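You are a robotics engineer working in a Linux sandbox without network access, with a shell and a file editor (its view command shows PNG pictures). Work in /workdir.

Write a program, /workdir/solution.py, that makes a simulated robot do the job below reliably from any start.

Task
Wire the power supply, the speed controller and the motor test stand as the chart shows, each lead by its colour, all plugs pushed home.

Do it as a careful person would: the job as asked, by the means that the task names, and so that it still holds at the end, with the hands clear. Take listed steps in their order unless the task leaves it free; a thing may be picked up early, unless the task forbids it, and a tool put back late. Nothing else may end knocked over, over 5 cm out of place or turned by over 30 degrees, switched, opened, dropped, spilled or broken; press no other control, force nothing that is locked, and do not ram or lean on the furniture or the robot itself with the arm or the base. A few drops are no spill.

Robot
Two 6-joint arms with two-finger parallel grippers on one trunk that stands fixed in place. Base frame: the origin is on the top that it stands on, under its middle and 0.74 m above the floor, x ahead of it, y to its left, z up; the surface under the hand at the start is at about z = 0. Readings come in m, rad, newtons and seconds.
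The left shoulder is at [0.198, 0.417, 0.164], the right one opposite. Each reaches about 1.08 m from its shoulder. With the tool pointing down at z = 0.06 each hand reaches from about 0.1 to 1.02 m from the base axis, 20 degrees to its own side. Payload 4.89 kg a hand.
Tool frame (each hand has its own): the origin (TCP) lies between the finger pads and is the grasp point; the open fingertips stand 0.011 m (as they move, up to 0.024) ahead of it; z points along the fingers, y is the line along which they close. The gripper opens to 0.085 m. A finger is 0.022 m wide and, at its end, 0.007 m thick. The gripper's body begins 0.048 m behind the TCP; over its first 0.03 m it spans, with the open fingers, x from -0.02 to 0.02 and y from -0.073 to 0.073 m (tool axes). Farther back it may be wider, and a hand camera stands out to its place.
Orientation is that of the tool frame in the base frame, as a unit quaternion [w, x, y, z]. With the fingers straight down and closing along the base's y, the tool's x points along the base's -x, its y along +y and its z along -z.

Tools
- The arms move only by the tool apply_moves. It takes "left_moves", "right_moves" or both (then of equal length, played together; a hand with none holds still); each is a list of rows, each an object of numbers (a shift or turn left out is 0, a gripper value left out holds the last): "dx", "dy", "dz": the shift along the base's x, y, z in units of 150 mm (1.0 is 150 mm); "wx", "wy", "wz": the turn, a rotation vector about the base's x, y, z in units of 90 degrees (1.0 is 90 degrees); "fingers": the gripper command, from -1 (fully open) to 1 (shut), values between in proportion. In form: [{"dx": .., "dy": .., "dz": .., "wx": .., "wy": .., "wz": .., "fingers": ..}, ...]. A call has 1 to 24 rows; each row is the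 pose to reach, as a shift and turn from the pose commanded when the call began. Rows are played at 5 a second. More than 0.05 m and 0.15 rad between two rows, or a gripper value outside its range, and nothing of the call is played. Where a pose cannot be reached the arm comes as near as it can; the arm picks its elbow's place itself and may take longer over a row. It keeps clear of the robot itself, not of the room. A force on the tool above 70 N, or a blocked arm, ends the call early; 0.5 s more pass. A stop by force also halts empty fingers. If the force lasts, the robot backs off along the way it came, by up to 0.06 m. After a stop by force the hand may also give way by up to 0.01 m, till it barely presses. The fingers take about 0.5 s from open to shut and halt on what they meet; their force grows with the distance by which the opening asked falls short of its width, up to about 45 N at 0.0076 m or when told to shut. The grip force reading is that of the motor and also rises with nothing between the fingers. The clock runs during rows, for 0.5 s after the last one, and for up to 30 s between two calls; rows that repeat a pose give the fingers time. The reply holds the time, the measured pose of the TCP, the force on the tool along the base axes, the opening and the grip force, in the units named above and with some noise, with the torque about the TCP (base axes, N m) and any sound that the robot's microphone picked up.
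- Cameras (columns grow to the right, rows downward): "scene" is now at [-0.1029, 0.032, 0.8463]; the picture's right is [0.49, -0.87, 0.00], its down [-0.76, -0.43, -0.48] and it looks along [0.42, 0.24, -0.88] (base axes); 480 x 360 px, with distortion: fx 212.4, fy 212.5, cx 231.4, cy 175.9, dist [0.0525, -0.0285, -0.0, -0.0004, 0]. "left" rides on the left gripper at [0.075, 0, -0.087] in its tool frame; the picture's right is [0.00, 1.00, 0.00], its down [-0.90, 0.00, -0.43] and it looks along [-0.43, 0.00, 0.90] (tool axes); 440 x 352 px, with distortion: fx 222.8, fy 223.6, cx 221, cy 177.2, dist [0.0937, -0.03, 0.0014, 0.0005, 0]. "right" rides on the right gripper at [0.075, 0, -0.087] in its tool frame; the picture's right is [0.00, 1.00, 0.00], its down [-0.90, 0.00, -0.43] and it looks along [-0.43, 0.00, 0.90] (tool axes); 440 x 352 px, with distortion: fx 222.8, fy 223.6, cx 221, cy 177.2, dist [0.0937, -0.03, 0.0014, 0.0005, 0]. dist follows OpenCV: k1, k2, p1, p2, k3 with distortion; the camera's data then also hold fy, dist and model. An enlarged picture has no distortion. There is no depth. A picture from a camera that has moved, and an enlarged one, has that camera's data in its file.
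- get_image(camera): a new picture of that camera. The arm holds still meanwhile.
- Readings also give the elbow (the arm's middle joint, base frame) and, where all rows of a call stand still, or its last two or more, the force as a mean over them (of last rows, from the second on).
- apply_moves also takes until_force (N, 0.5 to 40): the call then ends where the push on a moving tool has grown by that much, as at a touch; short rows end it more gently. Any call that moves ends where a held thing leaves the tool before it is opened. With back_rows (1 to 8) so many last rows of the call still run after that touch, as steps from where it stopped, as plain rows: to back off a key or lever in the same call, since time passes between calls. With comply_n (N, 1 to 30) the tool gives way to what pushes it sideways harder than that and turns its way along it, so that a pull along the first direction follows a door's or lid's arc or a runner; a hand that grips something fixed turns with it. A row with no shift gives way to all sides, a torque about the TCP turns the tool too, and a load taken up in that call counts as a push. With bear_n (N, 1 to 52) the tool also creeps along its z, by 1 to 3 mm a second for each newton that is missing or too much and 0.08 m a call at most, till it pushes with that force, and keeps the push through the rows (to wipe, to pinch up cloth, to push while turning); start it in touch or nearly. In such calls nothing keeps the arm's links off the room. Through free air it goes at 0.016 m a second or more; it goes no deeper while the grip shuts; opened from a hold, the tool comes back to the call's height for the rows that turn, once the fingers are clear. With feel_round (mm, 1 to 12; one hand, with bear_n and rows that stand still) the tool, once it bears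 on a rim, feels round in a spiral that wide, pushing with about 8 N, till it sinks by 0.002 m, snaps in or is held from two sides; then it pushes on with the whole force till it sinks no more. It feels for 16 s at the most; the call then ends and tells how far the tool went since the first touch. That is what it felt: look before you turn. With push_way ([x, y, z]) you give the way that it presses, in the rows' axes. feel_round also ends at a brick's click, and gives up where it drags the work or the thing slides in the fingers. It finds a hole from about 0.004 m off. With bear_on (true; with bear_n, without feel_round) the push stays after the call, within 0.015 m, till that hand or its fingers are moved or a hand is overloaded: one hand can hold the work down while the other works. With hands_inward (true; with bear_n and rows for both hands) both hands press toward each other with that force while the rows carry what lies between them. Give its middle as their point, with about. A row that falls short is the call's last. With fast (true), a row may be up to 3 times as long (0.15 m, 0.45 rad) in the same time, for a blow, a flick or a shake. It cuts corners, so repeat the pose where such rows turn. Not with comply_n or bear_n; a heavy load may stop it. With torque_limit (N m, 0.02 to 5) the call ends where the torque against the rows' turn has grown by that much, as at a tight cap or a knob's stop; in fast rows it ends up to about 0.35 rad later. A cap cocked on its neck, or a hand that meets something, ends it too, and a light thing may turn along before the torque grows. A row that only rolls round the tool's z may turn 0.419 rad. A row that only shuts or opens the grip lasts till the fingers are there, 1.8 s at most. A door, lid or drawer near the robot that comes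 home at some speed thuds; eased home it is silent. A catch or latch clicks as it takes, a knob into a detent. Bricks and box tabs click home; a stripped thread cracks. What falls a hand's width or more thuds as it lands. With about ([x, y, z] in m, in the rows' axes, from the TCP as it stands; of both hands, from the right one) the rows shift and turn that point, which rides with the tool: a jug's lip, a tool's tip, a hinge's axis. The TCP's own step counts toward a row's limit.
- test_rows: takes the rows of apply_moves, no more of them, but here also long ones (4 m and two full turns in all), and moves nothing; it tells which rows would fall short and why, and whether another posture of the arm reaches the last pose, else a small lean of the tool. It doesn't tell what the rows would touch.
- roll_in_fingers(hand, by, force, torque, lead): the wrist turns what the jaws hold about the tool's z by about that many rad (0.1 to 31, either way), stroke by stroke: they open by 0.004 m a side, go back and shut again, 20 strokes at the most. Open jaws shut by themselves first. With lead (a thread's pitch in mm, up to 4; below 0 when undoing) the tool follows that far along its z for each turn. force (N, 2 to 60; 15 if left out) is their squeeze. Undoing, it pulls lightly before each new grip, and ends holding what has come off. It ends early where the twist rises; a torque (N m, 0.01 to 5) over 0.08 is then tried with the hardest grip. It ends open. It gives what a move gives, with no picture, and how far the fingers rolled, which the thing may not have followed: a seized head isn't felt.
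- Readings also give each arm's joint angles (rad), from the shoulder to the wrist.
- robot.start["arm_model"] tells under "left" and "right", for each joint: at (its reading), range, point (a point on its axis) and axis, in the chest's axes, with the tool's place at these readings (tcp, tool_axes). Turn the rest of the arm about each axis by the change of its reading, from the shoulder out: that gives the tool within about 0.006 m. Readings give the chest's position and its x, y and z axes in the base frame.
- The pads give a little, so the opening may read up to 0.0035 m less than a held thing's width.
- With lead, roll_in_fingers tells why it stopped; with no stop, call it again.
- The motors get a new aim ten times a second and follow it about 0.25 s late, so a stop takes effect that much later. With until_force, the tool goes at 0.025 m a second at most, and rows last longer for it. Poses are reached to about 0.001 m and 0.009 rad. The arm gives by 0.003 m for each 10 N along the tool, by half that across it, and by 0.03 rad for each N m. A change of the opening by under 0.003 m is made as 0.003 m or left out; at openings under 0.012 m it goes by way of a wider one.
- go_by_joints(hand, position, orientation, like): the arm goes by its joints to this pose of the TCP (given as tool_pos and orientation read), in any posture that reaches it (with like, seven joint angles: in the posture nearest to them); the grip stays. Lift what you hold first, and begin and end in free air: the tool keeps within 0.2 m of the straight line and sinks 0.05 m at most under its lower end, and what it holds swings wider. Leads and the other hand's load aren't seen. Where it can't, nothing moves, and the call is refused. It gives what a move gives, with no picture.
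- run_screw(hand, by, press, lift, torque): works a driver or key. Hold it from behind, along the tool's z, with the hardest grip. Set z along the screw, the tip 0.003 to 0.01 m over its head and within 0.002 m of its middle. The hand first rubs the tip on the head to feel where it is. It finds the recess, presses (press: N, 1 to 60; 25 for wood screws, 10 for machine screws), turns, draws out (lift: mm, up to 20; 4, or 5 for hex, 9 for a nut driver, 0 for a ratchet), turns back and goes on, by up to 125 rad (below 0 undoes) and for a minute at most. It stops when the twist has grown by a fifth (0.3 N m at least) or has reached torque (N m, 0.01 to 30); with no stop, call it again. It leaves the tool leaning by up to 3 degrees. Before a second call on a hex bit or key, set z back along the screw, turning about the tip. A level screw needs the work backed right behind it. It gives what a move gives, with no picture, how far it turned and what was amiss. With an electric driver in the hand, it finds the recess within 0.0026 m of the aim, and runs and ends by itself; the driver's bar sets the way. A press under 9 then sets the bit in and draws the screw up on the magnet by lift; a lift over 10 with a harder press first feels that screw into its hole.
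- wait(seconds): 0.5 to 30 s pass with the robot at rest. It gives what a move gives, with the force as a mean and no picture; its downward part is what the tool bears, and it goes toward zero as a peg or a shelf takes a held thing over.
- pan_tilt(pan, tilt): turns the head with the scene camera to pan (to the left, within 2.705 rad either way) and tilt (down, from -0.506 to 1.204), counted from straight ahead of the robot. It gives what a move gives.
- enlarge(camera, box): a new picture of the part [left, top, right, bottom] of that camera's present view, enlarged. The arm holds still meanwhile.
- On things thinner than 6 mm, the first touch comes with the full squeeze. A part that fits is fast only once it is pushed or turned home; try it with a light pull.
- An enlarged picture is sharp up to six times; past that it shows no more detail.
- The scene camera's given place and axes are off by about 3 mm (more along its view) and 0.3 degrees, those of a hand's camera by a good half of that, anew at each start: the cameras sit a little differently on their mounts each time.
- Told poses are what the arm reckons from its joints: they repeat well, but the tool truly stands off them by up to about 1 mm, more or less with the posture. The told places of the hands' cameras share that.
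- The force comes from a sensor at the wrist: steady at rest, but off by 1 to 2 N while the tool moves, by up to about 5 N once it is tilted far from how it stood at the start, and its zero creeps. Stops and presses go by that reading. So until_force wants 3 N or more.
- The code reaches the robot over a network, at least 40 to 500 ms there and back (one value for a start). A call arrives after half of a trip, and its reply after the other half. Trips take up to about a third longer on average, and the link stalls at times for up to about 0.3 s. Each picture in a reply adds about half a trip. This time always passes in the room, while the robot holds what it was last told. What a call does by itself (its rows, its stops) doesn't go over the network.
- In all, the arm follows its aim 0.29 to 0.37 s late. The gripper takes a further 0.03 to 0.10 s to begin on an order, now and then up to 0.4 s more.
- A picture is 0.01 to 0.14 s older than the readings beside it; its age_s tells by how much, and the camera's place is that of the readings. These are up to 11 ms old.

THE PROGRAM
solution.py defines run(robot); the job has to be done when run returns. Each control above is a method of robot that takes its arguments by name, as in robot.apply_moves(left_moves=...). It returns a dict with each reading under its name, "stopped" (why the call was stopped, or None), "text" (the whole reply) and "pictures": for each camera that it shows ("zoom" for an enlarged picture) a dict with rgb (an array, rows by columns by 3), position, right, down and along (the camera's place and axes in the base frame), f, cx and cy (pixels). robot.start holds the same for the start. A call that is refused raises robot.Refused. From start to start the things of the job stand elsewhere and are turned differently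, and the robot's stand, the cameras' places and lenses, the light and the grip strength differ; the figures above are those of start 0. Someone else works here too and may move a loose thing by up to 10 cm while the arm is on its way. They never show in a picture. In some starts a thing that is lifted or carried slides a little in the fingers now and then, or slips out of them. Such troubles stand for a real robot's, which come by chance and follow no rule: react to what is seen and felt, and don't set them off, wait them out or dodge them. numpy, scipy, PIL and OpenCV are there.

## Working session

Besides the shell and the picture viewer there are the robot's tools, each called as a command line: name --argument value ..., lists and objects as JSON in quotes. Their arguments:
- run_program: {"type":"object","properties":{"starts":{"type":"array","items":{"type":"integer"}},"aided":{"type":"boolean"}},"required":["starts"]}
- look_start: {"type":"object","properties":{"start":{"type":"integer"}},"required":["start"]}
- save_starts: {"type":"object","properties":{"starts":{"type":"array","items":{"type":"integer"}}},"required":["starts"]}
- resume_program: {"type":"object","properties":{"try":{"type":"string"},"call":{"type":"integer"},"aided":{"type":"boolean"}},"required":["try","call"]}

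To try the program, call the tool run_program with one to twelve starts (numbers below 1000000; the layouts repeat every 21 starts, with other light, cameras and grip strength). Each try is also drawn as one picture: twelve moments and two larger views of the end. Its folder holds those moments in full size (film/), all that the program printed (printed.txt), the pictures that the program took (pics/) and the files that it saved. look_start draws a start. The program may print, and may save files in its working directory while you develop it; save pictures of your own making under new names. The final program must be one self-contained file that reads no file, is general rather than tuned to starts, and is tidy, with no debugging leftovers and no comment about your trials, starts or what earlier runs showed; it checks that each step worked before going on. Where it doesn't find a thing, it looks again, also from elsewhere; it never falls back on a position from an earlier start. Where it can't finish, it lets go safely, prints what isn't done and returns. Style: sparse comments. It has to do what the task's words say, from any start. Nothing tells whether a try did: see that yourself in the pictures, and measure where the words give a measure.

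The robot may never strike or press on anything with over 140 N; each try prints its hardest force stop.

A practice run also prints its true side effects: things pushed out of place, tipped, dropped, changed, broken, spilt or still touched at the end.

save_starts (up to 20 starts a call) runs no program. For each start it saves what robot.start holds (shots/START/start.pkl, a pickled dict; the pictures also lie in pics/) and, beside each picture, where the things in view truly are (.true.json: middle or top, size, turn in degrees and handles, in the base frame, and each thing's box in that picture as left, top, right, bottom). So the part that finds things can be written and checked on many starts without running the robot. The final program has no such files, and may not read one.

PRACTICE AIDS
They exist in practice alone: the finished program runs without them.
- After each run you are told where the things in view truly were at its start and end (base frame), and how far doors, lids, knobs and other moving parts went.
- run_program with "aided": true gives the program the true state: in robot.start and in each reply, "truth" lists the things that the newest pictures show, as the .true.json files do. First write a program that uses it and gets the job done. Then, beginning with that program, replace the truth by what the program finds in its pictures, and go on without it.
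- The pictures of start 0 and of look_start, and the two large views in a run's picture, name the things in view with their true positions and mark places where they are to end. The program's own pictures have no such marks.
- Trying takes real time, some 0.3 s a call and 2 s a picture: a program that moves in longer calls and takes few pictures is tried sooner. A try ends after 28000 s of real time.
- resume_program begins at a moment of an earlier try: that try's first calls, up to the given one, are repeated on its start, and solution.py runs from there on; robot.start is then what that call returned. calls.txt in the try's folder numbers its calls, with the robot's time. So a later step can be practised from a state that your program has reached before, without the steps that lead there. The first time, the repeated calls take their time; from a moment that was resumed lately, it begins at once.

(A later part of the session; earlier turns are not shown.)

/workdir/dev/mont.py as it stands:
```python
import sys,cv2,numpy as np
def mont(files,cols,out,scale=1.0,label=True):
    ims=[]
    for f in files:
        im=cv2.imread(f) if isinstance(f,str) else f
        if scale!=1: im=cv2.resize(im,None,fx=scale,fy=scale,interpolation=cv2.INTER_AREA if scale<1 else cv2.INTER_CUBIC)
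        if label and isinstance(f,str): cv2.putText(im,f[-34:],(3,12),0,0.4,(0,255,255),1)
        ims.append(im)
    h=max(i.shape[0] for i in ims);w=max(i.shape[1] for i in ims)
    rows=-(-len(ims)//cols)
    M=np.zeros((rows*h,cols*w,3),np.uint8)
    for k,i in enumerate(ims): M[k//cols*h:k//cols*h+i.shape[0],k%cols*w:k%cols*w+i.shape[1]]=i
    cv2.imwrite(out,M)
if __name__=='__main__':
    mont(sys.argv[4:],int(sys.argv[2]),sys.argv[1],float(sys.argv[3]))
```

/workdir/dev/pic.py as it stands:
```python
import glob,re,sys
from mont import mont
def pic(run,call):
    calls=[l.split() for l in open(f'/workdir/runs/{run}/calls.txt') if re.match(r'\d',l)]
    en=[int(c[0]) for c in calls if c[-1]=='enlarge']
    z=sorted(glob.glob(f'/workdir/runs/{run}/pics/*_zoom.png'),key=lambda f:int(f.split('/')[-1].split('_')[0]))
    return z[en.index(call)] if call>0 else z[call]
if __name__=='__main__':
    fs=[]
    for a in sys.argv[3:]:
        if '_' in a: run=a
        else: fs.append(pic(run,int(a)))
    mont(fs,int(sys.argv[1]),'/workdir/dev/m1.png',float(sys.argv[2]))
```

run_program --starts '[63,64,65,66,69,71,72,76]'

```text
start 63: the program ran to its end; ended at 1161 s after 405 calls; force stops 1, the hardest at 70 N; side effects: none; picture: runs/032_start63/film.png
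truly, at the start (base frame, m): red test lead middle [0.369, 0.22, 0.005]; red banana plug middle [0.386, 0.062, 0.006], turned -14.0 degrees; black test lead middle [0.33, 0.615, 0.003]; black banana plug middle [0.334, 0.789, 0.006], turned 0.0 degrees; yellow test lead middle [0.299, 0.137, 0.003]; yellow banana plug middle [0.299, -0.037, 0.006], turned 179.0 degrees; blue test lead middle [0.375, 0.374, 0.003]; blue banana plug middle [0.375, 0.548, 0.006], turned -1.0 degrees; blue banana plug middle [0.405, 0.208, 0.006], turned -153.0 degrees; white test lead middle [0.401, 0.516, 0.003]; white banana plug middle [0.387, 0.689, 0.006], turned 7.0 degrees; white banana plug middle [0.415, 0.342, 0.006], turned 153.0 degrees; retract box middle [0.255, 1.005, 0.016], turned -90.0 degrees; receiver box middle [0.205, 1.12, 0.012], turned -90.0 degrees; spinner box middle [0.115, 1.12, 0.021], turned -90.0 degrees; wheel box middle [0.295, 1.12, 0.015], turned -90.0 degrees
truly, at the end (base frame, m): red test lead middle [0.231, 0.62, 0.097]; yellow test lead middle [0.223, 0.297, 0.09]; yellow banana plug middle [0.225, 0.165, 0.046], turned -172.0 degrees; blue test lead middle [0.231, 0.312, 0.075]; blue banana plug middle [0.225, 0.21, 0.046], turned -89.0 degrees; white test lead middle [0.219, 0.248, 0.088]; white banana plug middle [0.225, 0.12, 0.046], turned -105.0 degrees; white banana plug middle [0.225, 0.34, 0.046], turned -15.0 degrees; wiring chart middle [0.567, 0.489, 0.133], turned -91.0 degrees
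Trying again: the fingers do not hold the red lead alone
Trying again: the arm was held up
Trying again: the blue plug is not where it should be
Trying again: no room to take the blue plug

start 64: the program ran to its end; ended at 838 s after 294 calls; force stops 0; side effects: none; picture: runs/032_start64/film.png
truly, at the start (base frame, m): red test lead middle [0.412, 0.046, 0.003]; red banana plug middle [0.432, 0.218, 0.006], turned -6.0 degrees; red banana plug middle [0.391, -0.127, 0.006], turned -4.0 degrees; black test lead middle [0.311, 0.558, 0.003]; black banana plug middle [0.317, 0.732, 0.006], turned 0.0 degrees; black banana plug middle [0.307, 0.384, 0.006], turned 1.0 degrees; yellow test lead middle [0.333, 0.13, 0.003]; yellow banana plug middle [0.329, 0.304, 0.006], turned 2.0 degrees; yellow banana plug middle [0.337, -0.044, 0.006], turned 177.0 degrees; blue test lead middle [0.398, 0.249, 0.003]; blue banana plug middle [0.393, 0.423, 0.006], turned 3.0 degrees; blue banana plug middle [0.404, 0.076, 0.006], turned 4.0 degrees; white test lead middle [0.361, 0.545, 0.003]; white banana plug middle [0.361, 0.719, 0.006], turned 2.0 degrees; white banana plug middle [0.363, 0.371, 0.006], turned 3.0 degrees; wiring chart middle [0.596, 0.27, 0.133], turned -89.0 degrees
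truly, at the end (base frame, m): red test lead middle [0.229, 0.517, 0.1]; red banana plug middle [0.225, 0.63, 0.07], turned 115.0 degrees; red banana plug middle [0.225, 0.44, 0.046], turned 3.0 degrees; black test lead middle [0.242, 0.474, 0.094]; black banana plug middle [0.225, 0.58, 0.07], turned 161.0 degrees; black banana plug middle [0.225, 0.395, 0.046], turned 7.0 degrees; yellow test lead middle [0.224, 0.198, 0.09]; yellow banana plug middle [0.225, 0.065, 0.046], turned 168.0 degrees; yellow banana plug middle [0.225, 0.33, 0.046], turned -68.0 degrees; blue test lead middle [0.183, 0.182, 0.085]; blue banana plug middle [0.225, 0.11, 0.046], turned -177.0 degrees; blue banana plug middle [0.225, 0.285, 0.046], turned 96.0 degrees; white test lead middle [0.218, 0.141, 0.091]; white banana plug middle [0.225, 0.02, 0.046], turned -32.0 degrees; white banana plug middle [0.225, 0.24, 0.046], turned 12.0 degrees; wiring chart middle [0.596, 0.27, 0.133], turned -89.0 degrees

start 65: the program ran to its end; ended at 1063 s after 374 calls; force stops 0; side effects: none; picture: runs/032_start65/film.png
truly, at the start (base frame, m): red test lead middle [0.324, 0.011, 0.003]; red banana plug middle [0.365, 0.181, 0.006], turned -15.0 degrees; black test lead middle [0.291, 0.596, 0.003]; black banana plug middle [0.28, 0.769, 0.006], turned 5.0 degrees; black banana plug middle [0.302, 0.422, 0.006], turned 6.0 degrees; yellow test lead middle [0.244, 0.183, 0.02]; yellow banana plug middle [0.296, 0.341, 0.006], turned 178.0 degrees; yellow banana plug middle [0.127, 0.075, 0.008], turned -54.0 degrees; blue test lead middle [0.415, 0.279, 0.003]; blue banana plug middle [0.418, 0.453, 0.006], turned 1.0 degrees; blue banana plug middle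 [0.412, 0.105, 0.006], turned 1.0 degrees; white test lead middle [0.339, 0.588, 0.003]; white banana plug middle [0.339, 0.762, 0.006], turned 2.0 degrees; white banana plug middle [0.34, 0.414, 0.006], turned 3.0 degrees; wiring chart middle [0.56, 0.26, 0.133], turned -84.0 degrees; retract box middle [0.255, 0.905, 0.016], turned -90.0 degrees
truly, at the end (base frame, m): red test lead middle [0.215, 0.527, 0.098]; red banana plug middle [0.225, 0.44, 0.046], turned -179.0 degrees; red banana plug middle [0.225, 0.63, 0.07], turned -122.0 degrees; black test lead middle [0.225, 0.472, 0.114]; black banana plug middle [0.225, 0.58, 0.07], turned 82.0 degrees; black banana plug middle [0.225, 0.395, 0.046], turned 10.0 degrees; yellow test lead middle [0.228, 0.191, 0.084]; yellow banana plug middle [0.225, 0.33, 0.046], turned -96.0 degrees; yellow banana plug middle [0.225, 0.065, 0.046], turned -150.0 degrees; blue test lead middle [0.182, 0.182, 0.086]; blue banana plug middle [0.225, 0.285, 0.046], turned -71.0 degrees; blue banana plug middle [0.225, 0.11, 0.046], turned 7.0 degrees; white test lead middle [0.238, 0.143, 0.054]; white banana plug middle [0.225, 0.24, 0.046], turned -166.0 degrees; white banana plug middle [0.225, 0.02, 0.046], turned 99.0 degrees; wiring chart middle [0.56, 0.26, 0.133], turned -84.0 degrees
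Trying again: no room to take the yellow plug

start 66: the program ran to its end; ended at 862 s after 321 calls; force stops 0; side effects: none; picture: runs/032_start66/film.png
truly, at the start (base frame, m): red test lead middle [0.405, 0.114, 0.003]; red banana plug middle [0.363, 0.283, 0.006], turned 11.0 degrees; red banana plug middle [0.448, -0.054, 0.006], turned -167.0 degrees; black test lead middle [0.298, 0.591, 0.003]; black banana plug middle [0.289, 0.764, 0.006], turned 4.0 degrees; black banana plug middle [0.307, 0.417, 0.006], turned 5.0 degrees; yellow test lead middle [0.301, 0.137, 0.003]; yellow banana plug middle [0.298, 0.311, 0.006], turned 2.0 degrees; yellow banana plug middle [0.304, -0.037, 0.006], turned 177.0 degrees; blue test lead middle [0.403, 0.381, 0.003]; blue banana plug middle [0.475, 0.538, 0.006], turned 148.0 degrees; blue banana plug middle [0.391, 0.217, 0.006], turned 18.0 degrees; white test lead middle [0.399, 0.574, 0.003]; white banana plug middle [0.422, 0.747, 0.006], turned -6.0 degrees; white banana plug middle [0.381, 0.402, 0.006], turned -2.0 degrees; wiring chart middle [0.556, 0.287, 0.133], turned -98.0 degrees
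truly, at the end (base frame, m): red test lead middle [0.187, 0.589, 0.083]; red banana plug middle [0.225, 0.49, 0.046], turned 137.0 degrees; red banana plug middle [0.225, 0.68, 0.07], turned -4.0 degrees; black test lead middle [0.23, 0.516, 0.101]; black banana plug middle [0.225, 0.63, 0.07], turned 150.0 degrees; black banana plug middle [0.225, 0.445, 0.046], turned 12.0 degrees; yellow test lead middle [0.222, 0.251, 0.091]; yellow banana plug middle [0.225, 0.38, 0.046], turned -178.0 degrees; yellow banana plug middle [0.225, 0.115, 0.046], turned 25.0 degrees; blue test lead middle [0.22, 0.275, 0.084]; blue banana plug middle [0.225, 0.16, 0.046], turned -130.0 degrees; blue banana plug middle [0.225, 0.335, 0.046], turned -12.0 degrees; white test lead middle [0.217, 0.189, 0.104]; white banana plug middle [0.225, 0.07, 0.046], turned -151.0 degrees; white banana plug middle [0.225, 0.29, 0.046], turned -21.0 degrees; wiring chart middle [0.557, 0.287, 0.133], turned -98.0 degrees

start 69: the program ran to its end; ended at 918 s after 334 calls; force stops 0; side effects: none; picture: runs/032_start69/film.png
truly, at the start (base frame, m): red test lead middle [0.394, 0.181, 0.003]; red banana plug middle [0.363, 0.352, 0.006], turned 11.0 degrees; red banana plug middle [0.423, 0.01, 0.006], turned 13.0 degrees; black test lead middle [0.312, 0.649, 0.003]; black banana plug middle [0.32, 0.823, 0.006], turned -1.0 degrees; black banana plug middle [0.305, 0.475, 0.006], turned 0.0 degrees; yellow test lead middle [0.314, 0.191, 0.003]; yellow banana plug middle [0.321, 0.365, 0.006], turned -1.0 degrees; yellow banana plug middle [0.306, 0.017, 0.006], turned 173.0 degrees; blue test lead middle [0.399, 0.433, 0.003]; blue banana plug middle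 [0.399, 0.608, 0.006], turned 1.0 degrees; blue banana plug middle [0.405, 0.26, 0.006], turned 4.0 degrees; white test lead middle [0.4, 0.645, 0.003]; white banana plug middle [0.43, 0.817, 0.006], turned -8.0 degrees; white banana plug middle [0.372, 0.474, 0.006], turned -7.0 degrees; retract box middle [0.255, 1.005, 0.016], turned -90.0 degrees
truly, at the end (base frame, m): red test lead middle [0.193, 0.644, 0.085]; red banana plug middle [0.225, 0.73, 0.07], turned 1.0 degrees; yellow test lead middle [0.222, 0.301, 0.084]; yellow banana plug middle [0.225, 0.165, 0.046], turned 179.0 degrees; blue test lead middle [0.234, 0.283, 0.073]; blue banana plug middle [0.225, 0.385, 0.046], turned 136.0 degrees; blue banana plug middle [0.225, 0.21, 0.046], turned 6.0 degrees; white test lead middle [0.218, 0.24, 0.083]; white banana plug middle [0.225, 0.12, 0.046], turned -47.0 degrees; white banana plug middle [0.225, 0.34, 0.046], turned -9.0 degrees; wiring chart middle [0.579, 0.31, 0.133], turned -77.0 degrees
Trying again: no room to take the blue plug

start 71: the program ran to its end; ended at 817 s after 290 calls; force stops 0; side effects: none; picture: runs/032_start71/film.png
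truly, at the start (base frame, m): red test lead middle [0.405, -0.195, 0.003]; red banana plug middle [0.431, -0.023, 0.006], turned -7.0 degrees; red banana plug middle [0.378, -0.367, 0.006], turned -6.0 degrees; black test lead middle [0.298, 0.26, 0.003]; black banana plug middle [0.296, 0.434, 0.006], turned 2.0 degrees; black banana plug middle [0.3, 0.087, 0.006], turned 3.0 degrees; yellow test lead middle [0.333, -0.21, 0.003]; yellow banana plug middle [0.37, -0.04, 0.006], turned -11.0 degrees; yellow banana plug middle [0.295, -0.38, 0.006], turned 164.0 degrees; blue test lead middle [0.408, 0.044, 0.003]; blue banana plug middle [0.412, 0.218, 0.006], turned 1.0 degrees; blue banana plug middle [0.405, -0.13, 0.006], turned 1.0 degrees; white test lead middle [0.332, 0.157, 0.003]; white banana plug middle [0.357, 0.329, 0.006], turned -7.0 degrees; white banana plug middle [0.307, -0.015, 0.006], turned -6.0 degrees; wiring chart middle [0.603, 0.123, 0.133], turned -85.0 degrees
truly, at the end (base frame, m): red test lead middle [0.221, 0.226, 0.087]; red banana plug middle [0.225, 0.33, 0.07], turned 88.0 degrees; red banana plug middle [0.225, 0.14, 0.046], turned 4.0 degrees; black test lead middle [0.184, 0.174, 0.087]; black banana plug middle [0.225, 0.28, 0.07], turned -122.0 degrees; black banana plug middle [0.225, 0.095, 0.046], turned 11.0 degrees; yellow test lead middle [0.225, -0.106, 0.088]; yellow banana plug middle [0.225, -0.235, 0.046], turned -178.0 degrees; yellow banana plug middle [0.225, 0.03, 0.046], turned 121.0 degrees; blue test lead middle [0.202, -0.093, 0.097]; blue banana plug middle [0.225, -0.19, 0.046], turned -117.0 degrees; blue banana plug middle [0.225, -0.015, 0.046], turned 4.0 degrees; white test lead middle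 [0.212, -0.158, 0.092]; white banana plug middle [0.225, -0.06, 0.046], turned -177.0 degrees; white banana plug middle [0.225, -0.28, 0.046], turned 95.0 degrees; wiring chart middle [0.603, 0.123, 0.133], turned -85.0 degrees

start 72: the program ran to its end; ended at 866 s after 304 calls; force stops 0; side effects: none; picture: runs/032_start72/film.png
truly, at the start (base frame, m): red test lead middle [0.438, 0.158, 0.003]; red banana plug middle [0.46, 0.331, 0.006], turned -6.0 degrees; red banana plug middle [0.415, -0.015, 0.006], turned -4.0 degrees; black test lead middle [0.427, 0.455, 0.003]; black banana plug middle [0.428, 0.629, 0.006], turned 1.0 degrees; black banana plug middle [0.427, 0.281, 0.006], turned 2.0 degrees; yellow test lead middle [0.361, 0.051, 0.003]; yellow banana plug middle [0.331, 0.223, 0.006], turned 11.0 degrees; yellow banana plug middle [0.39, -0.12, 0.006], turned -175.0 degrees; blue test lead middle [0.405, 0.299, 0.003]; blue banana plug middle [0.394, 0.473, 0.006], turned 5.0 degrees; blue banana plug middle [0.409, 0.124, 0.006], turned 170.0 degrees; white test lead middle [0.375, 0.542, 0.003]; white banana plug middle [0.359, 0.715, 0.006], turned 7.0 degrees; white banana plug middle [0.391, 0.369, 0.006], turned 8.0 degrees; wiring chart middle [0.609, 0.353, 0.133], turned -84.0 degrees
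truly, at the end (base frame, m): red test lead middle [0.218, 0.528, 0.088]; red banana plug middle [0.225, 0.44, 0.046], turned -178.0 degrees; red banana plug middle [0.225, 0.63, 0.07], turned -151.0 degrees; black test lead middle [0.24, 0.468, 0.104]; black banana plug middle [0.225, 0.395, 0.046], turned -168.0 degrees; black banana plug middle [0.225, 0.58, 0.07], turned 11.0 degrees; yellow test lead middle [0.228, 0.206, 0.083]; yellow banana plug middle [0.225, 0.065, 0.046], turned -134.0 degrees; yellow banana plug middle [0.225, 0.33, 0.046], turned -16.0 degrees; blue test lead middle [0.182, 0.185, 0.076]; blue banana plug middle [0.225, 0.285, 0.046], turned -69.0 degrees; blue banana plug middle [0.225, 0.11, 0.046], turned 7.0 degrees; white test lead middle [0.214, 0.142, 0.09]; white banana plug middle [0.225, 0.02, 0.046], turned -68.0 degrees; white banana plug middle [0.225, 0.24, 0.046], turned 14.0 degrees; wiring chart middle [0.609, 0.353, 0.133], turned -84.0 degrees

start 76: the program ran to its end; ended at 867 s after 312 calls; force stops 0; side effects: none; picture: runs/032_start76/film.png
truly, at the start (base frame, m): red test lead middle [0.413, 0.055, 0.003]; red banana plug middle [0.426, 0.228, 0.006], turned -3.0 degrees; red banana plug middle [0.4, -0.119, 0.006], turned -1.0 degrees; black test lead middle [0.324, 0.427, 0.003]; black banana plug middle [0.322, 0.601, 0.006], turned 2.0 degrees; black banana plug middle [0.326, 0.253, 0.006], turned 3.0 degrees; yellow test lead middle [0.3, 0.1, 0.003]; yellow banana plug middle [0.294, 0.274, 0.006], turned 3.0 degrees; yellow banana plug middle [0.306, -0.074, 0.006], turned 178.0 degrees; blue test lead middle [0.396, 0.209, 0.003]; blue banana plug middle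 [0.409, 0.383, 0.006], turned -1.0 degrees; blue banana plug middle [0.365, 0.037, 0.006], turned -13.0 degrees; white test lead middle [0.387, 0.404, 0.003]; white banana plug middle [0.384, 0.579, 0.006], turned 4.0 degrees; white banana plug middle [0.389, 0.23, 0.006], turned 5.0 degrees; wiring chart middle [0.551, 0.244, 0.133], turned -92.0 degrees
truly, at the end (base frame, m): red test lead middle [0.211, 0.43, 0.082]; red banana plug middle [0.225, 0.53, 0.07], turned 26.0 degrees; red banana plug middle [0.225, 0.34, 0.046], turned -4.0 degrees; black test lead middle [0.246, 0.367, 0.117]; black banana plug middle [0.225, 0.48, 0.07], turned -160.0 degrees; black banana plug middle [0.225, 0.295, 0.046], turned 37.0 degrees; yellow test lead middle [0.218, 0.096, 0.093]; yellow banana plug middle [0.225, 0.23, 0.046], turned -140.0 degrees; yellow banana plug middle [0.225, -0.035, 0.046], turned 6.0 degrees; blue test lead middle [0.185, 0.083, 0.078]; blue banana plug middle [0.225, 0.01, 0.046], turned -173.0 degrees; blue banana plug middle [0.225, 0.185, 0.046], turned 60.0 degrees; white test lead middle [0.209, 0.039, 0.101]; white banana plug middle [0.225, -0.08, 0.046], turned -122.0 degrees; white banana plug middle [0.225, 0.14, 0.046], turned 2.0 degrees; wiring chart middle [0.551, 0.244, 0.133], turned -92.0 degrees
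```

```bash
cd /workdir; for k in 63 64 65 66 69 71 72 76; do echo == $k; grep "CHOSE\|LAY\|SETBACK\|DOUBT\|DRAW\|thud\|blocked\|limit\|SNAG\|SWEEP\|leant\|pop\|shoved.*False" runs/032_start$k/log.txt | cut -c1-220; done; cd dev; python3 pic.py 6 .7 032_start63 -3 -2 -1 032_start69 -3 -2 -1
```

```text
== 63
CHOSE red (0.0, array([0.3839, 0.0491]), 0)
 49 close_on<take mv5 20s t109.3 p[0.3548 0.3427 0.0263] 284/45 j6 0.78 F[-1.5  1.4  0.4] T[-0.2  -0.14  0.17] w0.0033 g37 stopped in row 5 (left hand): the force on the tool passed its limit at 70 N (the readings are fr
SETBACK the fingers do not hold the red lead alone
CHOSE red (0.9, array([0.3661, 0.2886]), 349)
CHOSE black (0.1, array([0.3268, 0.4295]), 354)
SWEEP supply -
CHOSE blue (0.45, array([0.3119, 0.3113]), 0)
SWEEP U
SNAG stopped in row 11 (left hand): the force on the tool changed by as much as was asked; the commanded pose now lies on the row's line, as far along as the tool got
SETBACK the arm was held up
CHOSE white (0.0, array([0.4161, 0.3306]), 0)
LAY [0.3552 0.4881 0.006 ] 89.96569174057676
CHOSE blue (0.0, array([0.3484, 0.1716]), 0)
SETBACK the blue plug is not where it should be
CHOSE blue (0.6, array([0.3452, 0.1251]), 331)
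269 unplug<wire_next mv10 22s t768.2 p[0.2431 0.2099 0.0962] -0/-45 j6 -3.00 F[-0.4 -0.5 -0.8] T[ 0.1   0.07 -0.02] w0.0118 g24  heard: pop stops so far: 1, the hardest at 70 N
SWEEP U
SETBACK no room to take the blue plug
CHOSE blue None
304 unplug<wire_next mv10 22s t868.0 p[0.2432 0.2102 0.0951] 1/-45 j6 -3.00 F[-0.5 -0.6 -1. ] T[ 0.12  0.06 -0.05] w0.0118 g23  heard: pop stops so far: 1, the hardest at 70 N
CHOSE yellow (0.0, array([0.3338, 0.3168]), 0)
== 64
CHOSE red (0.0, array([ 0.3885, -0.1365]), 0)
CHOSE blue (0.03, array([0.3919, 0.4331]), 0)
CHOSE white (0.07, array([0.3615, 0.3608]), 0)
CHOSE yellow (0.0, array([0.3536, 0.3181]), 0)
LAY [ 0.3743 -0.0852  0.006 ] -90.03296306145707
CHOSE black (0.47, array([0.3059, 0.3733]), 337)
== 65
CHOSE red (0.0, array([0.3677, 0.1898]), 0)
CHOSE blue (0.03, array([0.4116, 0.0943]), 0)
LAY [0.3339 0.2604 0.006 ] 90.01431662515436
LAY [0.3339 0.2604 0.006 ] 90.01431662515436
LAY [0.3339 0.2604 0.006 ] 90.01431662515436
CHOSE white (0.07, array([0.3374, 0.7719]), 0)
CHOSE black (0.64, array([0.3019, 0.4093]), 337)
CHOSE yellow None
DRAW [0.2611 0.1801 0.024  1.2067 0.    ] to [0.3539 0.1901 0.006 ] -1
CHOSE yellow (0.13, array([0.4198, 0.3267]), 6)
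SETBACK no room to take the yellow plug
CHOSE yellow None
324 unplug<wire_next mv10 11s t915.5 p[0.2424 0.3274 0.0946] 350/-45 j6 3.00 F[0.1 1.3 1.8] T[-0.14 -0.13  0.03] w0.0120 g29  heard: pop
== 66
CHOSE red (0.0, array([ 0.4496, -0.0639]), 0)
CHOSE blue (0.17, array([0.3906, 0.2081]), 0)
LAY [0.3544 0.4848 0.006 ] 89.97100706396729
CHOSE white (0.0, array([0.3813, 0.3898]), 0)
LAY [0.3543 0.4698 0.006 ] 89.97100706396729
CHOSE black (0.58, array([0.3077, 0.4073]), 331)
CHOSE yellow (0.69, array([0.2976, 0.3215]), 23)
LAY [0.3544 0.5298 0.006 ] 89.97100706396729
== 69
CHOSE red (0.0, array([ 0.4251, -0.0006]), 0)
CHOSE blue (0.01, array([0.4051, 0.2478]), 0)
SETBACK no room to take the blue plug
CHOSE blue None
118 unplug<wire_next mv10 13s t311.8 p[0.2433 0.2099 0.0946] 0/-45 j6 -3.00 F[-3.1  0.   0.6] T[-0.03 -0.38  0.06] w0.0122 g28  heard: pop
CHOSE white (0.0, array([0.3694, 0.4636]), 0)
CHOSE yellow (0.21, array([0.3214, 0.3753]), 11)
CHOSE black (0.44, array([0.3205, 0.832 ]), 23)
298 shove<seat mv10 18s t823.7 p[0.2323 0.6808 0.113 ] 360/-20 j6 2.00 F[-1.2  0.4  0.3] T[-0.06 -0.15  0.03] w0.0175 g0  the left upper arm leant on something, up to 5 N
303 take<second_end mv13 35s t836.9 p[0.325  0.5354 0.1354] 312/45 j6 0.62 F[ 0.4 -1.8 -1. ] T[ 0.1  -0.02  0.04] w0.0851 g0  the left upper arm leant on something, up to 7 N
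305 close_on<take mv4 13s t838.6 p[0.3411 0.534  0.0593] 287/45 j6 0.46 F[-0.1 -1.6  0. ] T[0.15 0.   0.05] w0.0243 g0  the left upper arm leant on something, up to 6 N
== 71
CHOSE red (0.0, array([ 0.3765, -0.3753]), 0)
CHOSE blue (0.0, array([ 0.4035, -0.1378]), 0)
CHOSE white (0.08, array([0.3577, 0.3402]), 0)
CHOSE yellow (0.0, array([ 0.3692, -0.0298]), 0)
CHOSE black (0.77, array([0.3001, 0.078 ]), 331)
== 72
CHOSE black (0.0, array([0.4298, 0.6372]), 0)
CHOSE red (0.0, array([0.4624, 0.3394]), 0)
CHOSE blue (0.12, array([0.4104, 0.1091]), 0)
LAY [0.3762 0.2586 0.006 ] 90.05286637784188
CHOSE white (0.0, array([0.3932, 0.3571]), 0)
CHOSE yellow (0.0, array([ 0.3935, -0.132 ]), 0)
== 76
CHOSE red (0.0, array([ 0.3987, -0.1286]), 0)
CHOSE blue (0.05, array([0.4093, 0.3914]), 360)
LAY [0.3547 0.1595 0.006 ] 89.99267140891563
CHOSE black (0.15, array([0.3271, 0.2426]), 354)
CHOSE white (0.0, array([0.3914, 0.2189]), 0)
LAY [0.3548 0.2897 0.006 ] 89.99267140891563
CHOSE yellow (0.66, array([ 0.3074, -0.0817]), 331)
```

View /workdir/dev/m1.png

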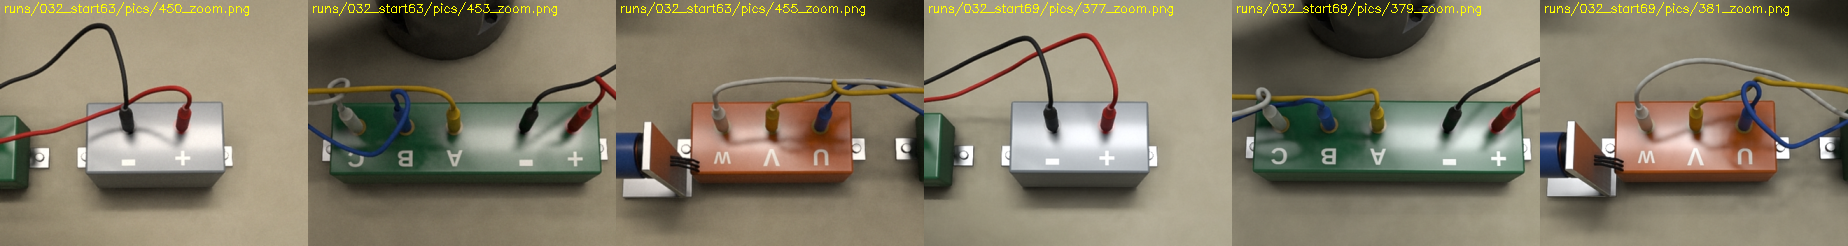

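View /workdir/runs/032_start63/film.png

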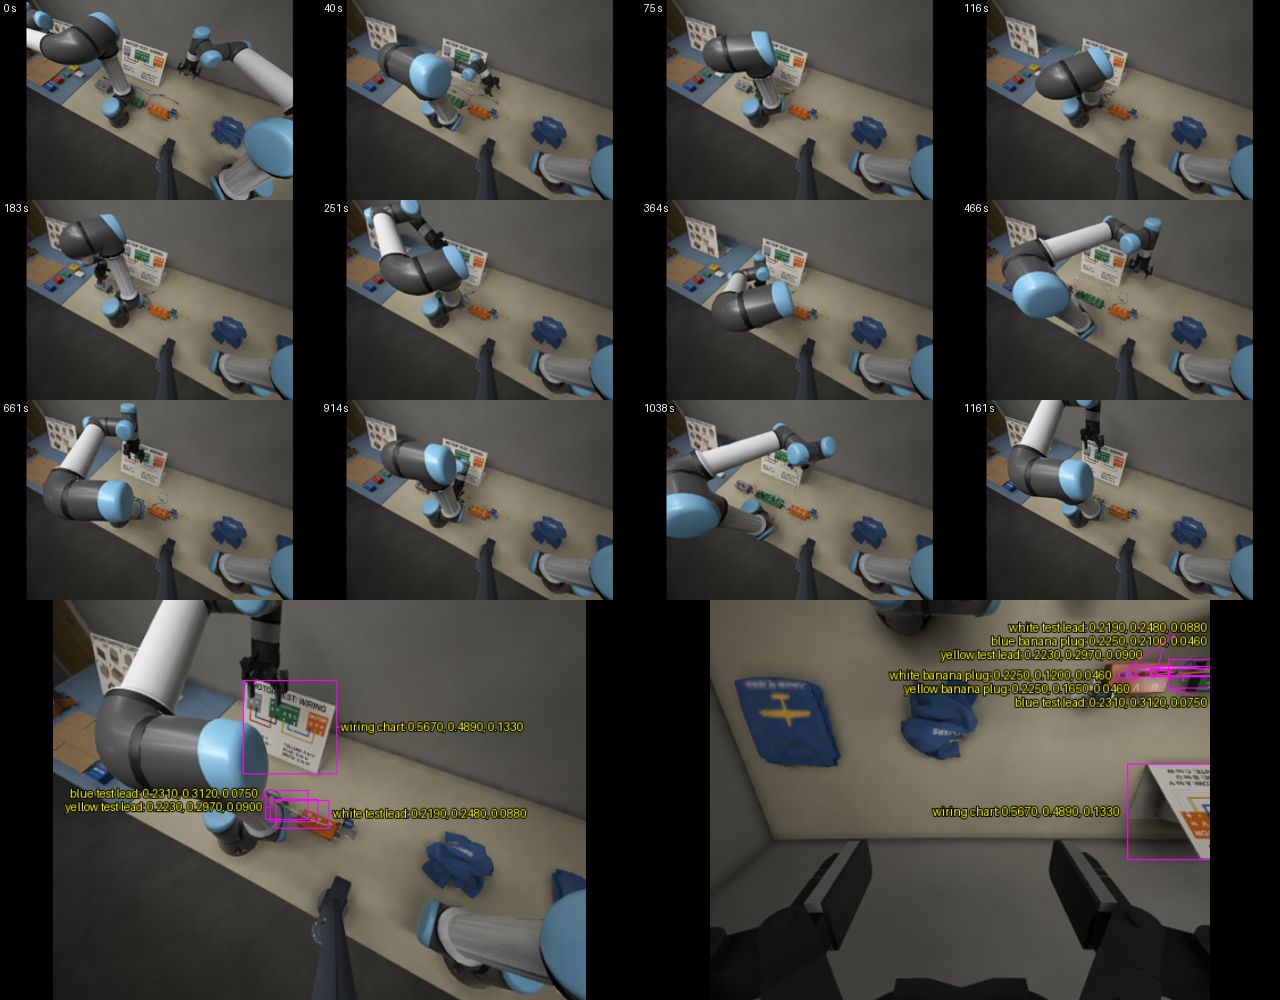

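```bash
cd /workdir; L(){ awk -v a=$2 -v b=$3 '{if($1+0>0&&$0!~/^ {6}/) f=($1>=a&&$1<=b)} f' runs/$1/log.txt | grep -v "^STATE" | cut -c1-${4:-200}; }; L 032_start63 33 56; echo; grep -n "SWEEP" -B4 -A8 runs/032_start63/log.txt | cut -c1-210
```

```text
 33 enter<seat mv5 13s t74.9 p[0.2445 0.5396 0.0825] 360/-45 j6 2.62 F[-0.3 -0.5  0.5] T[ 0.13 -0.09 -0.04] w0.0118 g36  
 34 enter<seat mv5 12s t76.7 p[0.2442 0.5399 0.0756] 360/-45 j6 2.62 F[-0.5  0.4  2.9] T[ 0.15  0.02 -0.07] w0.0118 g37  
      tip [ 0.7  0.4 -4.1] depth 0.0
 35 push<seat mv5 11s t78.4 p[0.2447 0.5401 0.0683] 360/-45 j6 2.62 F[-1.  -0.7 11.5] T[ 0.11  0.15 -0.05] w0.0118 g37  
 36 push<seat mv5 9s t80.2 p[0.2447 0.54   0.0637] 360/-46 j6 2.62 F[-1.3 -1.2 23.2] T[ 0.1   0.38 -0.05] w0.0118 g37  heard: snap
 37 push<seat mv5 7s t81.9 p[0.2447 0.54   0.0618] 360/-46 j6 2.63 F[-1.8 -1.8 27.2] T[ 0.1   0.47 -0.06] w0.0118 g37  
      tip [  0.4   0.5 -17.6] False
 38 shove<seat mv2 6s t83.7 p[0.2447 0.5399 0.0617] 360/-46 j6 2.63 F[-0.3 -0.8  0.5] T[ 0.14 -0.09 -0.07] w0.0178 g0  
 39 shove<seat mv3 3s t85.0 p[0.2439 0.5398 0.0702] 360/-45 j6 2.62 F[ 0.  -0.9 -0.2] T[ 0.15  0.   -0.08] w0.0178 g0  
 40 shove<seat mv10 7s t87.8 p[0.2334 0.5407 0.0898] 360/-20 j6 2.24 F[ 0.4 -0.3 -0.2] T[0.05 0.07 0.01] w0.0178 g0  
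 41 shove<seat mv5 16s t90.1 p[0.2333 0.5406 0.0897] 360/-20 j6 2.24 F[ 0.7 -0.1 -0.1] T[0.08 0.11 0.01] w0.0067 g32  
 42 push<shove mv5 14s t91.9 p[0.234  0.5411 0.0896] 360/-20 j6 2.24 F[-4.4 -5.8 28.9] T[-0.12  0.4   0.07] w0.0067 g32  
      shoved 3.5 True
 43 leave<seat mv2 14s t94.1 p[0.2341 0.541  0.0895] 360/-21 j6 2.25 F[ 0.8 -0.3  0. ] T[ 0.06  0.1  -0.01] w0.0241 g0  
 44 leave<seat mv6 11s t98.6 p[0.2647 0.5409 0.1646] 360/-20 j6 2.33 F[-0.3  0.4  0. ] T[-0.03 -0.05  0.  ] w0.0241 g0  
 45 take<second_end mv21 11s t103.6 p[0.3394 0.397  0.1357] 275/45 j6 0.53 F[-1.9  0.8  0.6] T[ 0.   -0.13  0.19] w0.0851 g0  
 46 look_close<take enlarge 2s 
      close [0.369  0.3168 0.006 ] 302.0 1.7 off [ 0.0138 -0.0256] (1.0, array([284.,  45.]))
 47 close_on<take mv4 4s t105.4 p[0.3561 0.3433 0.0598] 284/45 j6 0.79 F[-1.8  0.8  0.9] T[ 0.01 -0.14  0.18] w0.0255 g0  
 48 close_on<take mv5 8s t107.2 p[0.3556 0.3426 0.0248] 285/45 j6 0.80 F[-2.9  0.7  3.3] T[-0.07 -0.23  0.2 ] w0.0255 g0  
 49 close_on<take mv5 20s t109.3 p[0.3548 0.3427 0.0263] 284/45 j6 0.78 F[-1.5  1.4  0.4] T[-0.2  -0.14  0.17] w0.0033 g37 stopped in row 5 (left hand): the force on the tool passed its limit at 70 N 
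 50 close_on<take mv2 10s t110.7 p[0.3548 0.3427 0.0262] 284/45 j6 0.78 F[-2.1  1.5 -0.2] T[-0.17 -0.16  0.18] w0.0259 g0  stops so far: 1, the hardest at 70 N
SETBACK the fingers do not hold the red lead alone
 51 leave<let_go mv2 3s t111.8 p[0.3548 0.3427 0.0263] 284/45 j6 0.78 F[-1.9  1.5 -0.3] T[-0.17 -0.14  0.17] w0.0259 g0  stops so far: 1, the hardest at 70 N
 52 leave<let_go mv6 13s t116.3 p[0.339  0.4049 0.0899] 284/45 j6 0.58 F[-2.1  0.8 -0.2] T[-0.12 -0.17  0.18] w0.0259 g0  stops so far: 1, the hardest at 70 N
 53 look_from<survey mv17 10s t120.5 p[0.4065 0.1181 0.3066] 180/5 j6 0.40 F[-0.1  0.5 -0.5] T[-0.08  0.01 -0.01] w0.0851 g0  stops so far: 1, the hardest at 70 N
 54 survey<wire_next enlarge 1s 
 55 look_from<survey mv11 7s t124.0 p[0.4076 0.4381 0.3064] 180/5 j6 -0.42 F[ 0.4 -0.2 -0.1] T[0.02 0.06 0.01] w0.0851 g0  stops so far: 1, the hardest at 70 N
 56 survey<wire_next enlarge 1s 

148- 96 first_end<wire_next mv15 21s t259.4 p[0.4105 0.6483 0.2378] 360/-30 j6 2.51 F[ 0.2 -1.2  0.2] T[ 0.18  0.   -0.08] w0.0118 g28  stops so far: 1, the hardest at 70 N
149- 97 first_end<wire_next mv15 20s t263.2 p[0.2451 0.679  0.1199] 360/-45 j6 2.37 F[-0.4 -0.8  0.3] T[ 0.13 -0.06 -0.05] w0.0118 g28  stops so far: 1, the hardest at 70 N
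150- 98 sight<seat enlarge 1s 
151-      held [-0.7 -0.5 -2.  -0.4] 0.84 ring [-0.   1.7  1.3] 0.59
152:SWEEP supply -
153- 99 sweep<seat mv21 71s t273.2 p[0.2446 0.6781 0.119 ] 360/-45 j6 2.38 F[-0.8 -0.3  0.1] T[ 0.06 -0.1  -0.03] w0.0118 g28  stops so far: 1, the hardest at 70 N
154-100 sight<seat enlarge 2s 
155-      held [-0.7 -0.2  0.   0. ] 0.85 ring [-0.   1.7  1.1] 0.69
156-101 enter<seat mv4 11s t275.6 p[0.2441 0.6803 0.1091] 360/-45 j6 2.37 F[-0.1 -0.9  0.5] T[ 0.14 -0.04 -0.08] w0.0118 g28  stops so far: 1, the hardest at 70 N
157-102 enter<seat mv5 13s t277.3 p[0.2443 0.6804 0.1001] 360/-45 j6 2.37 F[-0.5 -1.4  3.5] T[ 0.05  0.09 -0.01] w0.0118 g28  stops so far: 1, the hardest at 70 N
158-      tip [-0.4  0.2 -5.7] depth 0.0
159-103 push<seat mv5 14s t279.1 p[0.2449 0.6805 0.0916] 360/-45 j6 2.38 F[-1.7 -2.6 10.5] T[ 0.08  0.17 -0.07] w0.0118 g27  stops so far: 1, the hardest at 70 N
160-104 push<seat mv5 16s t280.8 p[0.2451 0.6804 0.088 ] 360/-46 j6 2.38 F[-2.9 -4.7 22.3] T[0.04 0.45 0.02] w0.0118 g27  heard: snap stops so far: 1, the hardest at 70 N
--
231-153 first_end<wire_next mv16 24s t427.7 p[0.4492 0.199  0.2267] 8/-15 j6 -2.85 F[-0.2 -0.2  0.2] T[ 0.05 -0.04  0.  ] w0.0118 g28  stops so far: 1, the hardest at 70 N
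232-154 first_end<wire_next mv15 27s t431.4 p[0.2432 0.208  0.0943] 0/-45 j6 -2.99 F[-0.2 -0.9  0.3] T[ 0.12 -0.03 -0.06] w0.0118 g28  stops so far: 1, the hardest at 70 N
233-155 sight<seat enlarge 1s 
234-      held [-0.9 -0.4 -1.  -0.4] 0.88 ring [ 0.  -5.7 -4.7] 0.53
235:SWEEP U
236-156 sweep<seat mv22 35s t437.2 p[0.2648 0.2014 0.0807] 0/-45 j6 -2.99 F[-0.8 -0.4  1.4] T[ 0.14  0.   -0.03] w0.0118 g28 stopped in row 11 (left hand): the force on the tool changed by as much as was asked;
237-SNAG stopped in row 11 (left hand): the force on the tool changed by as much as was asked; the commanded pose now lies on the row's line, as far along as the tool got
238-157 sweep<seat mv12 19s t440.3 p[0.2434 0.2078 0.0945] 0/-45 j6 -2.99 F[-0.3 -0.5  0.3] T[ 0.1  -0.05 -0.02] w0.0118 g28  stops so far: 1, the hardest at 70 N
239-SETBACK the arm was held up
240-158 set_down<let_go mv4 12s t442.5 p[0.243  0.2079 0.1246] 0/-45 j6 -2.99 F[ 0.  -0.7 -0.2] T[ 0.11  0.02 -0.04] w0.0118 g28  stops so far: 1, the hardest at 70 N
241-159 set_down<let_go mv24 41s t448.2 p[0.3079 0.219  0.1305] 155/6 j6 -0.17 F[ 0.   0.1 -0.4] T[-0.03  0.03  0.02] w0.0118 g28  stops so far: 1, the hardest at 70 N
242-160 set_down<let_go mv23 54s t456.7 p[0.3547 0.1973 0.0369] 270/45 j6 1.17 F[-2.   0.5  0.7] T[ 0.06 -0.14  0.25] w0.0118 g28  stops so far: 1, the hardest at 70 N
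243-161 leave<let_go mv2 6s t458.1 p[0.3547 0.1973 0.0369] 270/45 j6 1.17 F[-1.9  0.4  0.6] T[ 0.05 -0.13  0.24] w0.0237 g0  stops so far: 1, the hardest at 70 N
--
396-272 first_end<wire_next mv16 28s t788.7 p[0.4053 0.1984 0.2335] 19/-45 j6 -2.86 F[-1.3 -0.8  0. ] T[ 0.15 -0.14  0.  ] w0.0118 g25  stops so far: 1, the hardest at 70 N
397-273 first_end<wire_next mv15 27s t792.4 p[0.2433 0.2079 0.0948] 0/-45 j6 -3.00 F[-0.2 -0.9  0.1] T[ 0.13  0.   -0.06] w0.0118 g25  stops so far: 1, the hardest at 70 N
398-274 sight<seat enlarge 1s 
399-      held [ 0.5 -0.6 -1.5  1.1] 0.88 ring [-0.   2.   1.4] 0.64
400:SWEEP U
401-275 sweep<seat mv21 80s t802.6 p[0.2439 0.2074 0.094 ] -0/-45 j6 -2.99 F[-0.7 -0.5 -0.1] T[ 0.1  -0.05 -0.01] w0.0118 g24  stops so far: 1, the hardest at 70 N
402-276 sight<seat enlarge 1s 
403-      held [ 0.4 -0.4 -0.5  0.8] 0.88 ring [-0.   2.3  1.2] 0.71
404-277 enter<seat mv4 10s t805.1 p[0.2425 0.2103 0.0847] 0/-45 j6 -3.00 F[-0.7 -0.7  0.2] T[ 0.14 -0.06 -0.08] w0.0118 g25  stops so far: 1, the hardest at 70 N
405-278 enter<seat mv5 9s t806.8 p[0.2429 0.21   0.0783] 0/-45 j6 -3.00 F[-0.4 -1.1  1.2] T[ 0.08 -0.15 -0.01] w0.0118 g24  stops so far: 1, the hardest at 70 N
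406-      tip [-0.  -0.1 -3.7] depth 0.0
407-279 push<seat mv5 11s t808.6 p[0.2431 0.2101 0.069 ] 0/-45 j6 -3.00 F[-0.9 -1.1  7.9] T[ 0.16  0.16 -0.05] w0.0118 g24  stops so far: 1, the hardest at 70 N
408-280 push<seat mv5 7s t810.3 p[0.2438 0.21   0.0646] 0/-46 j6 -3.00 F[-0.3 -1.8 20.9] T[0.1  0.31 0.02] w0.0118 g24  heard: snap stops so far: 1, the hardest at 70 N
```

```bash
cd /workdir/dev; python3 pic.py 4 1 032_start63 46 98 100 155 274 276 55 57 2>&1 | tail -1; python3 pic.py 4 1 032_start63 46 56 98 100 155 274 276; grep -n "no room" -B12 ../runs/032_start6{3,5,9}/log.txt | grep "close\|look_close\|LAY" | cut -c1-200
```

```text
ValueError: 55 is not in list
../runs/032_start63/log.txt-424-293 look_close<take enlarge 1s 
../runs/032_start63/log.txt-425-      close [0.3085 0.055  0.006 ] 287.0 1.53 off [-0.0464  0.0431] None
../runs/032_start65/log.txt-436-313 look_close<take enlarge 1s 
../runs/032_start65/log.txt-437-      close [0.3113 0.4944 0.006 ] 62.0 1.78 off [-0.0425 -0.0313] None
../runs/032_start69/log.txt-150-103 look_close<take enlarge 2s 
../runs/032_start69/log.txt-151-      close [0.3827 0.0412 0.006 ] 332.0 1.78 off [-0.0121 -0.0061] (1.23, array([-28.,   0.]))
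../runs/032_start69/log.txt-154-106 look_close<take enlarge 1s 
../runs/032_start69/log.txt-155-      close [0.3826 0.0421 0.006 ] 329.0 1.8 off [-0.0001  0.0009] None
```

View /workdir/dev/m1.png

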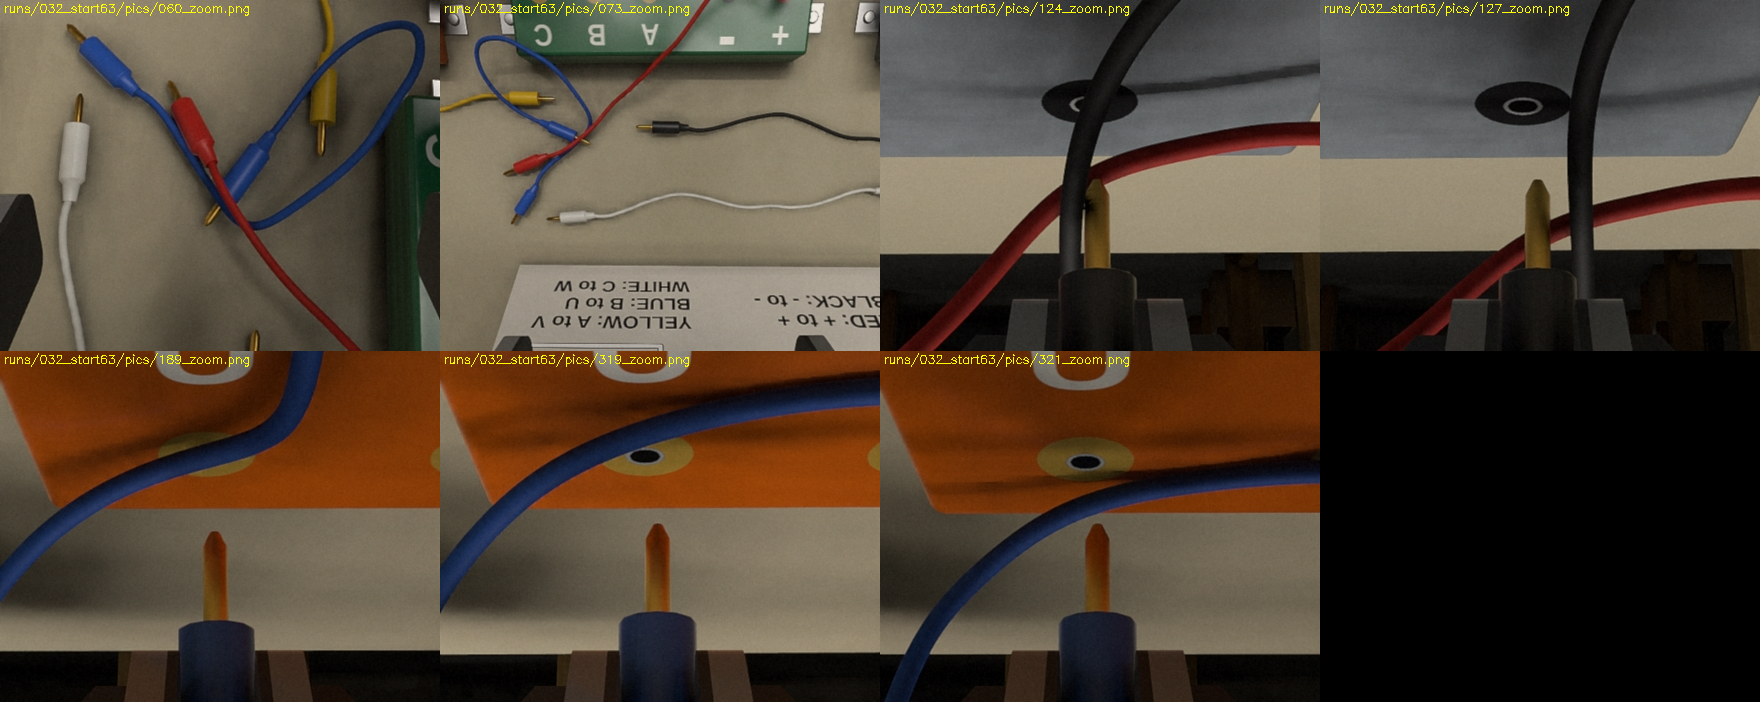

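```bash
cd /workdir; for f in runs/0{22,28,31,32}_start*/log.txt; do echo -n "$f: "; grep -m1 "close \[\|SETBACK" $f | cut -c1-110; done; sed -n 1,12p runs/032_start63/calls.txt
```

```text
runs/022_start0/log.txt:       close [0.3849 0.0527 0.006 ] 255.0 1.8 off [-0.0007  0.0016] (0.02, array([255.,  45.]))
runs/022_start1/log.txt:       close [ 0.3897 -0.1384  0.006 ] 262.0 1.79 off [ 0.0019 -0.0015] (0.03, array([262.,  45.]))
runs/022_start13/log.txt:       close [ 0.3979 -0.1297  0.006 ] 265.0 1.78 off [ 0.0016 -0.0016] (0.03, array([265.,  45.]))
runs/022_start19/log.txt:       close [ 0.4138 -0.0972  0.006 ] 278.0 1.8 off [-0.0002 -0.0001] (0.04, array([278.,  45.]))
runs/022_start2/log.txt:       close [0.3673 0.191  0.006 ] 74.0 1.8 off [-0.0009  0.0035] (0.06, array([74., 45.]))
runs/022_start3/log.txt:       close [ 0.4514 -0.0657  0.006 ] 284.0 1.79 off [ 0.0021 -0.0011] (0.11, array([284.,  45.]))
runs/022_start6/log.txt:       close [ 0.4266 -0.0016  0.006 ] 279.0 1.8 off [0.0009 0.0012] (0.03, array([279.,  45.]))
runs/022_start9/log.txt:       close [0.4274 0.6397 0.006 ] 90.0 1.68 off [-0.001   0.0009] (0.04, array([90., 45.]))
runs/028_start11/log.txt:       close [0.3542 0.0969 0.006 ] 82.0 1.8 off [-0.0004  0.0018] (0.2, array([82., 45.]))
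runs/028_start14/log.txt:       close [0.3654 0.3635 0.006 ] 88.0 1.8 off [-0.0011 -0.0024] (0.07, array([88., 45.]))
runs/028_start15/log.txt:       close [0.3529 0.2346 0.006 ] 103.0 1.8 off [-0.0007 -0.0001] (0.01, array([103.,  45.]))
runs/028_start16/log.txt:       close [ 0.4351 -0.034   0.006 ] 272.0 1.8 off [ 0.0018 -0.0019] (0.06, array([272.,  45.]))
runs/028_start17/log.txt:       close [ 0.3854 -0.1736  0.006 ] 275.0 1.8 off [ 0.0018 -0.0018] (0.0, array([275.,  45.]))
runs/028_start4/log.txt:       close [0.3244 0.4426 0.006 ] 252.0 1.76 off [-0.0001 -0.0012] (0.03, array([252.,  45.]))
runs/028_start5/log.txt:       close [ 0.3806 -0.0367  0.006 ] 272.0 1.77 off [-0.001  -0.0021] (0.0, array([272.,  45.]))
runs/028_start8/log.txt:       close [ 0.3773 -0.3783  0.006 ] 261.0 1.79 off [ 0.0009 -0.0005] (0.06, array([261.,  45.]))
runs/031_start42/log.txt:       close [0.3841 0.0506 0.006 ] 255.0 1.79 off [ 0.0007 -0.    ] (0.05, array([255.,  45.]))
runs/031_start44/log.txt:       close [0.3678 0.1905 0.006 ] 75.0 1.78 off [-0.0009  0.0004] (0.0, array([75., 45.]))
runs/031_start45/log.txt:       close [ 0.4513 -0.0619  0.006 ] 285.0 1.8 off [-0.0013  0.0029] (0.08, array([285.,  45.]))
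runs/031_start50/log.txt:       close [ 0.3771 -0.3776  0.006 ] 262.0 1.79 off [-0.0005 -0.0021] (0.03, array([262.,  45.]))
runs/031_start53/log.txt:       close [0.3541 0.0963 0.006 ] 82.0 1.8 off [-0.0007  0.0005] (0.2, array([82., 45.]))
runs/031_start55/log.txt:       close [ 0.3989 -0.1303  0.006 ] 265.0 1.79 off [-0.      0.0011] (0.03, array([265.,  45.]))
runs/031_start60/log.txt:       close [0.3257 0.2049 0.006 ] 93.0 1.8 off [0.0002 0.0012] (0.08, array([93., 45.]))
runs/031_start62/log.txt:       close [0.431  0.8326 0.006 ] 79.0 1.72 off [-0.0013  0.0029] (0.03, array([79., 45.]))
runs/032_start63/log.txt:       close [0.384  0.0506 0.006 ] 255.0 1.8 off [0.0001 0.0015] (0.03, array([255.,  45.]))
runs/032_start64/log.txt:       close [ 0.3895 -0.1375  0.006 ] 263.0 1.8 off [ 0.001 -0.001] (0.04, array([263.,  45.]))
runs/032_start65/log.txt:       close [0.3671 0.1918 0.006 ] 75.0 1.8 off [-0.0005  0.002 ] (0.03, array([75., 45.]))
runs/032_start66/log.txt:       close [ 0.4498 -0.0645  0.006 ] 283.0 1.8 off [ 0.0001 -0.0006] (0.08, array([283.,  45.]))
runs/032_start69/log.txt:       close [ 0.426  -0.0014  0.006 ] 279.0 1.8 off [ 0.0009 -0.0009] (0.06, array([279.,  45.]))
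runs/032_start71/log.txt:       close [ 0.3762 -0.3774  0.006 ] 262.0 1.8 off [-0.0003 -0.0021] (0.02, array([262.,  45.]))
runs/032_start72/log.txt:       close [0.4276 0.6396 0.006 ] 92.0 1.7 off [-0.0021  0.0024] (0.07, array([92., 45.]))
runs/032_start76/log.txt:       close [ 0.399  -0.1286  0.006 ] 267.0 1.78 off [ 0.0003 -0.0001] (0.03, array([267.,  45.]))
1 1.9 s apply_moves
2 6.3 s apply_moves
3 10.8 s apply_moves
4 10.9 s get_image
5 13.5 s apply_moves
6 13.6 s get_image
7 16.2 s apply_moves
8 16.3 s get_image
9 16.7 s enlarge
10 16.9 s get_image
11 19.8 s apply_moves
12 19.9 s enlarge
```

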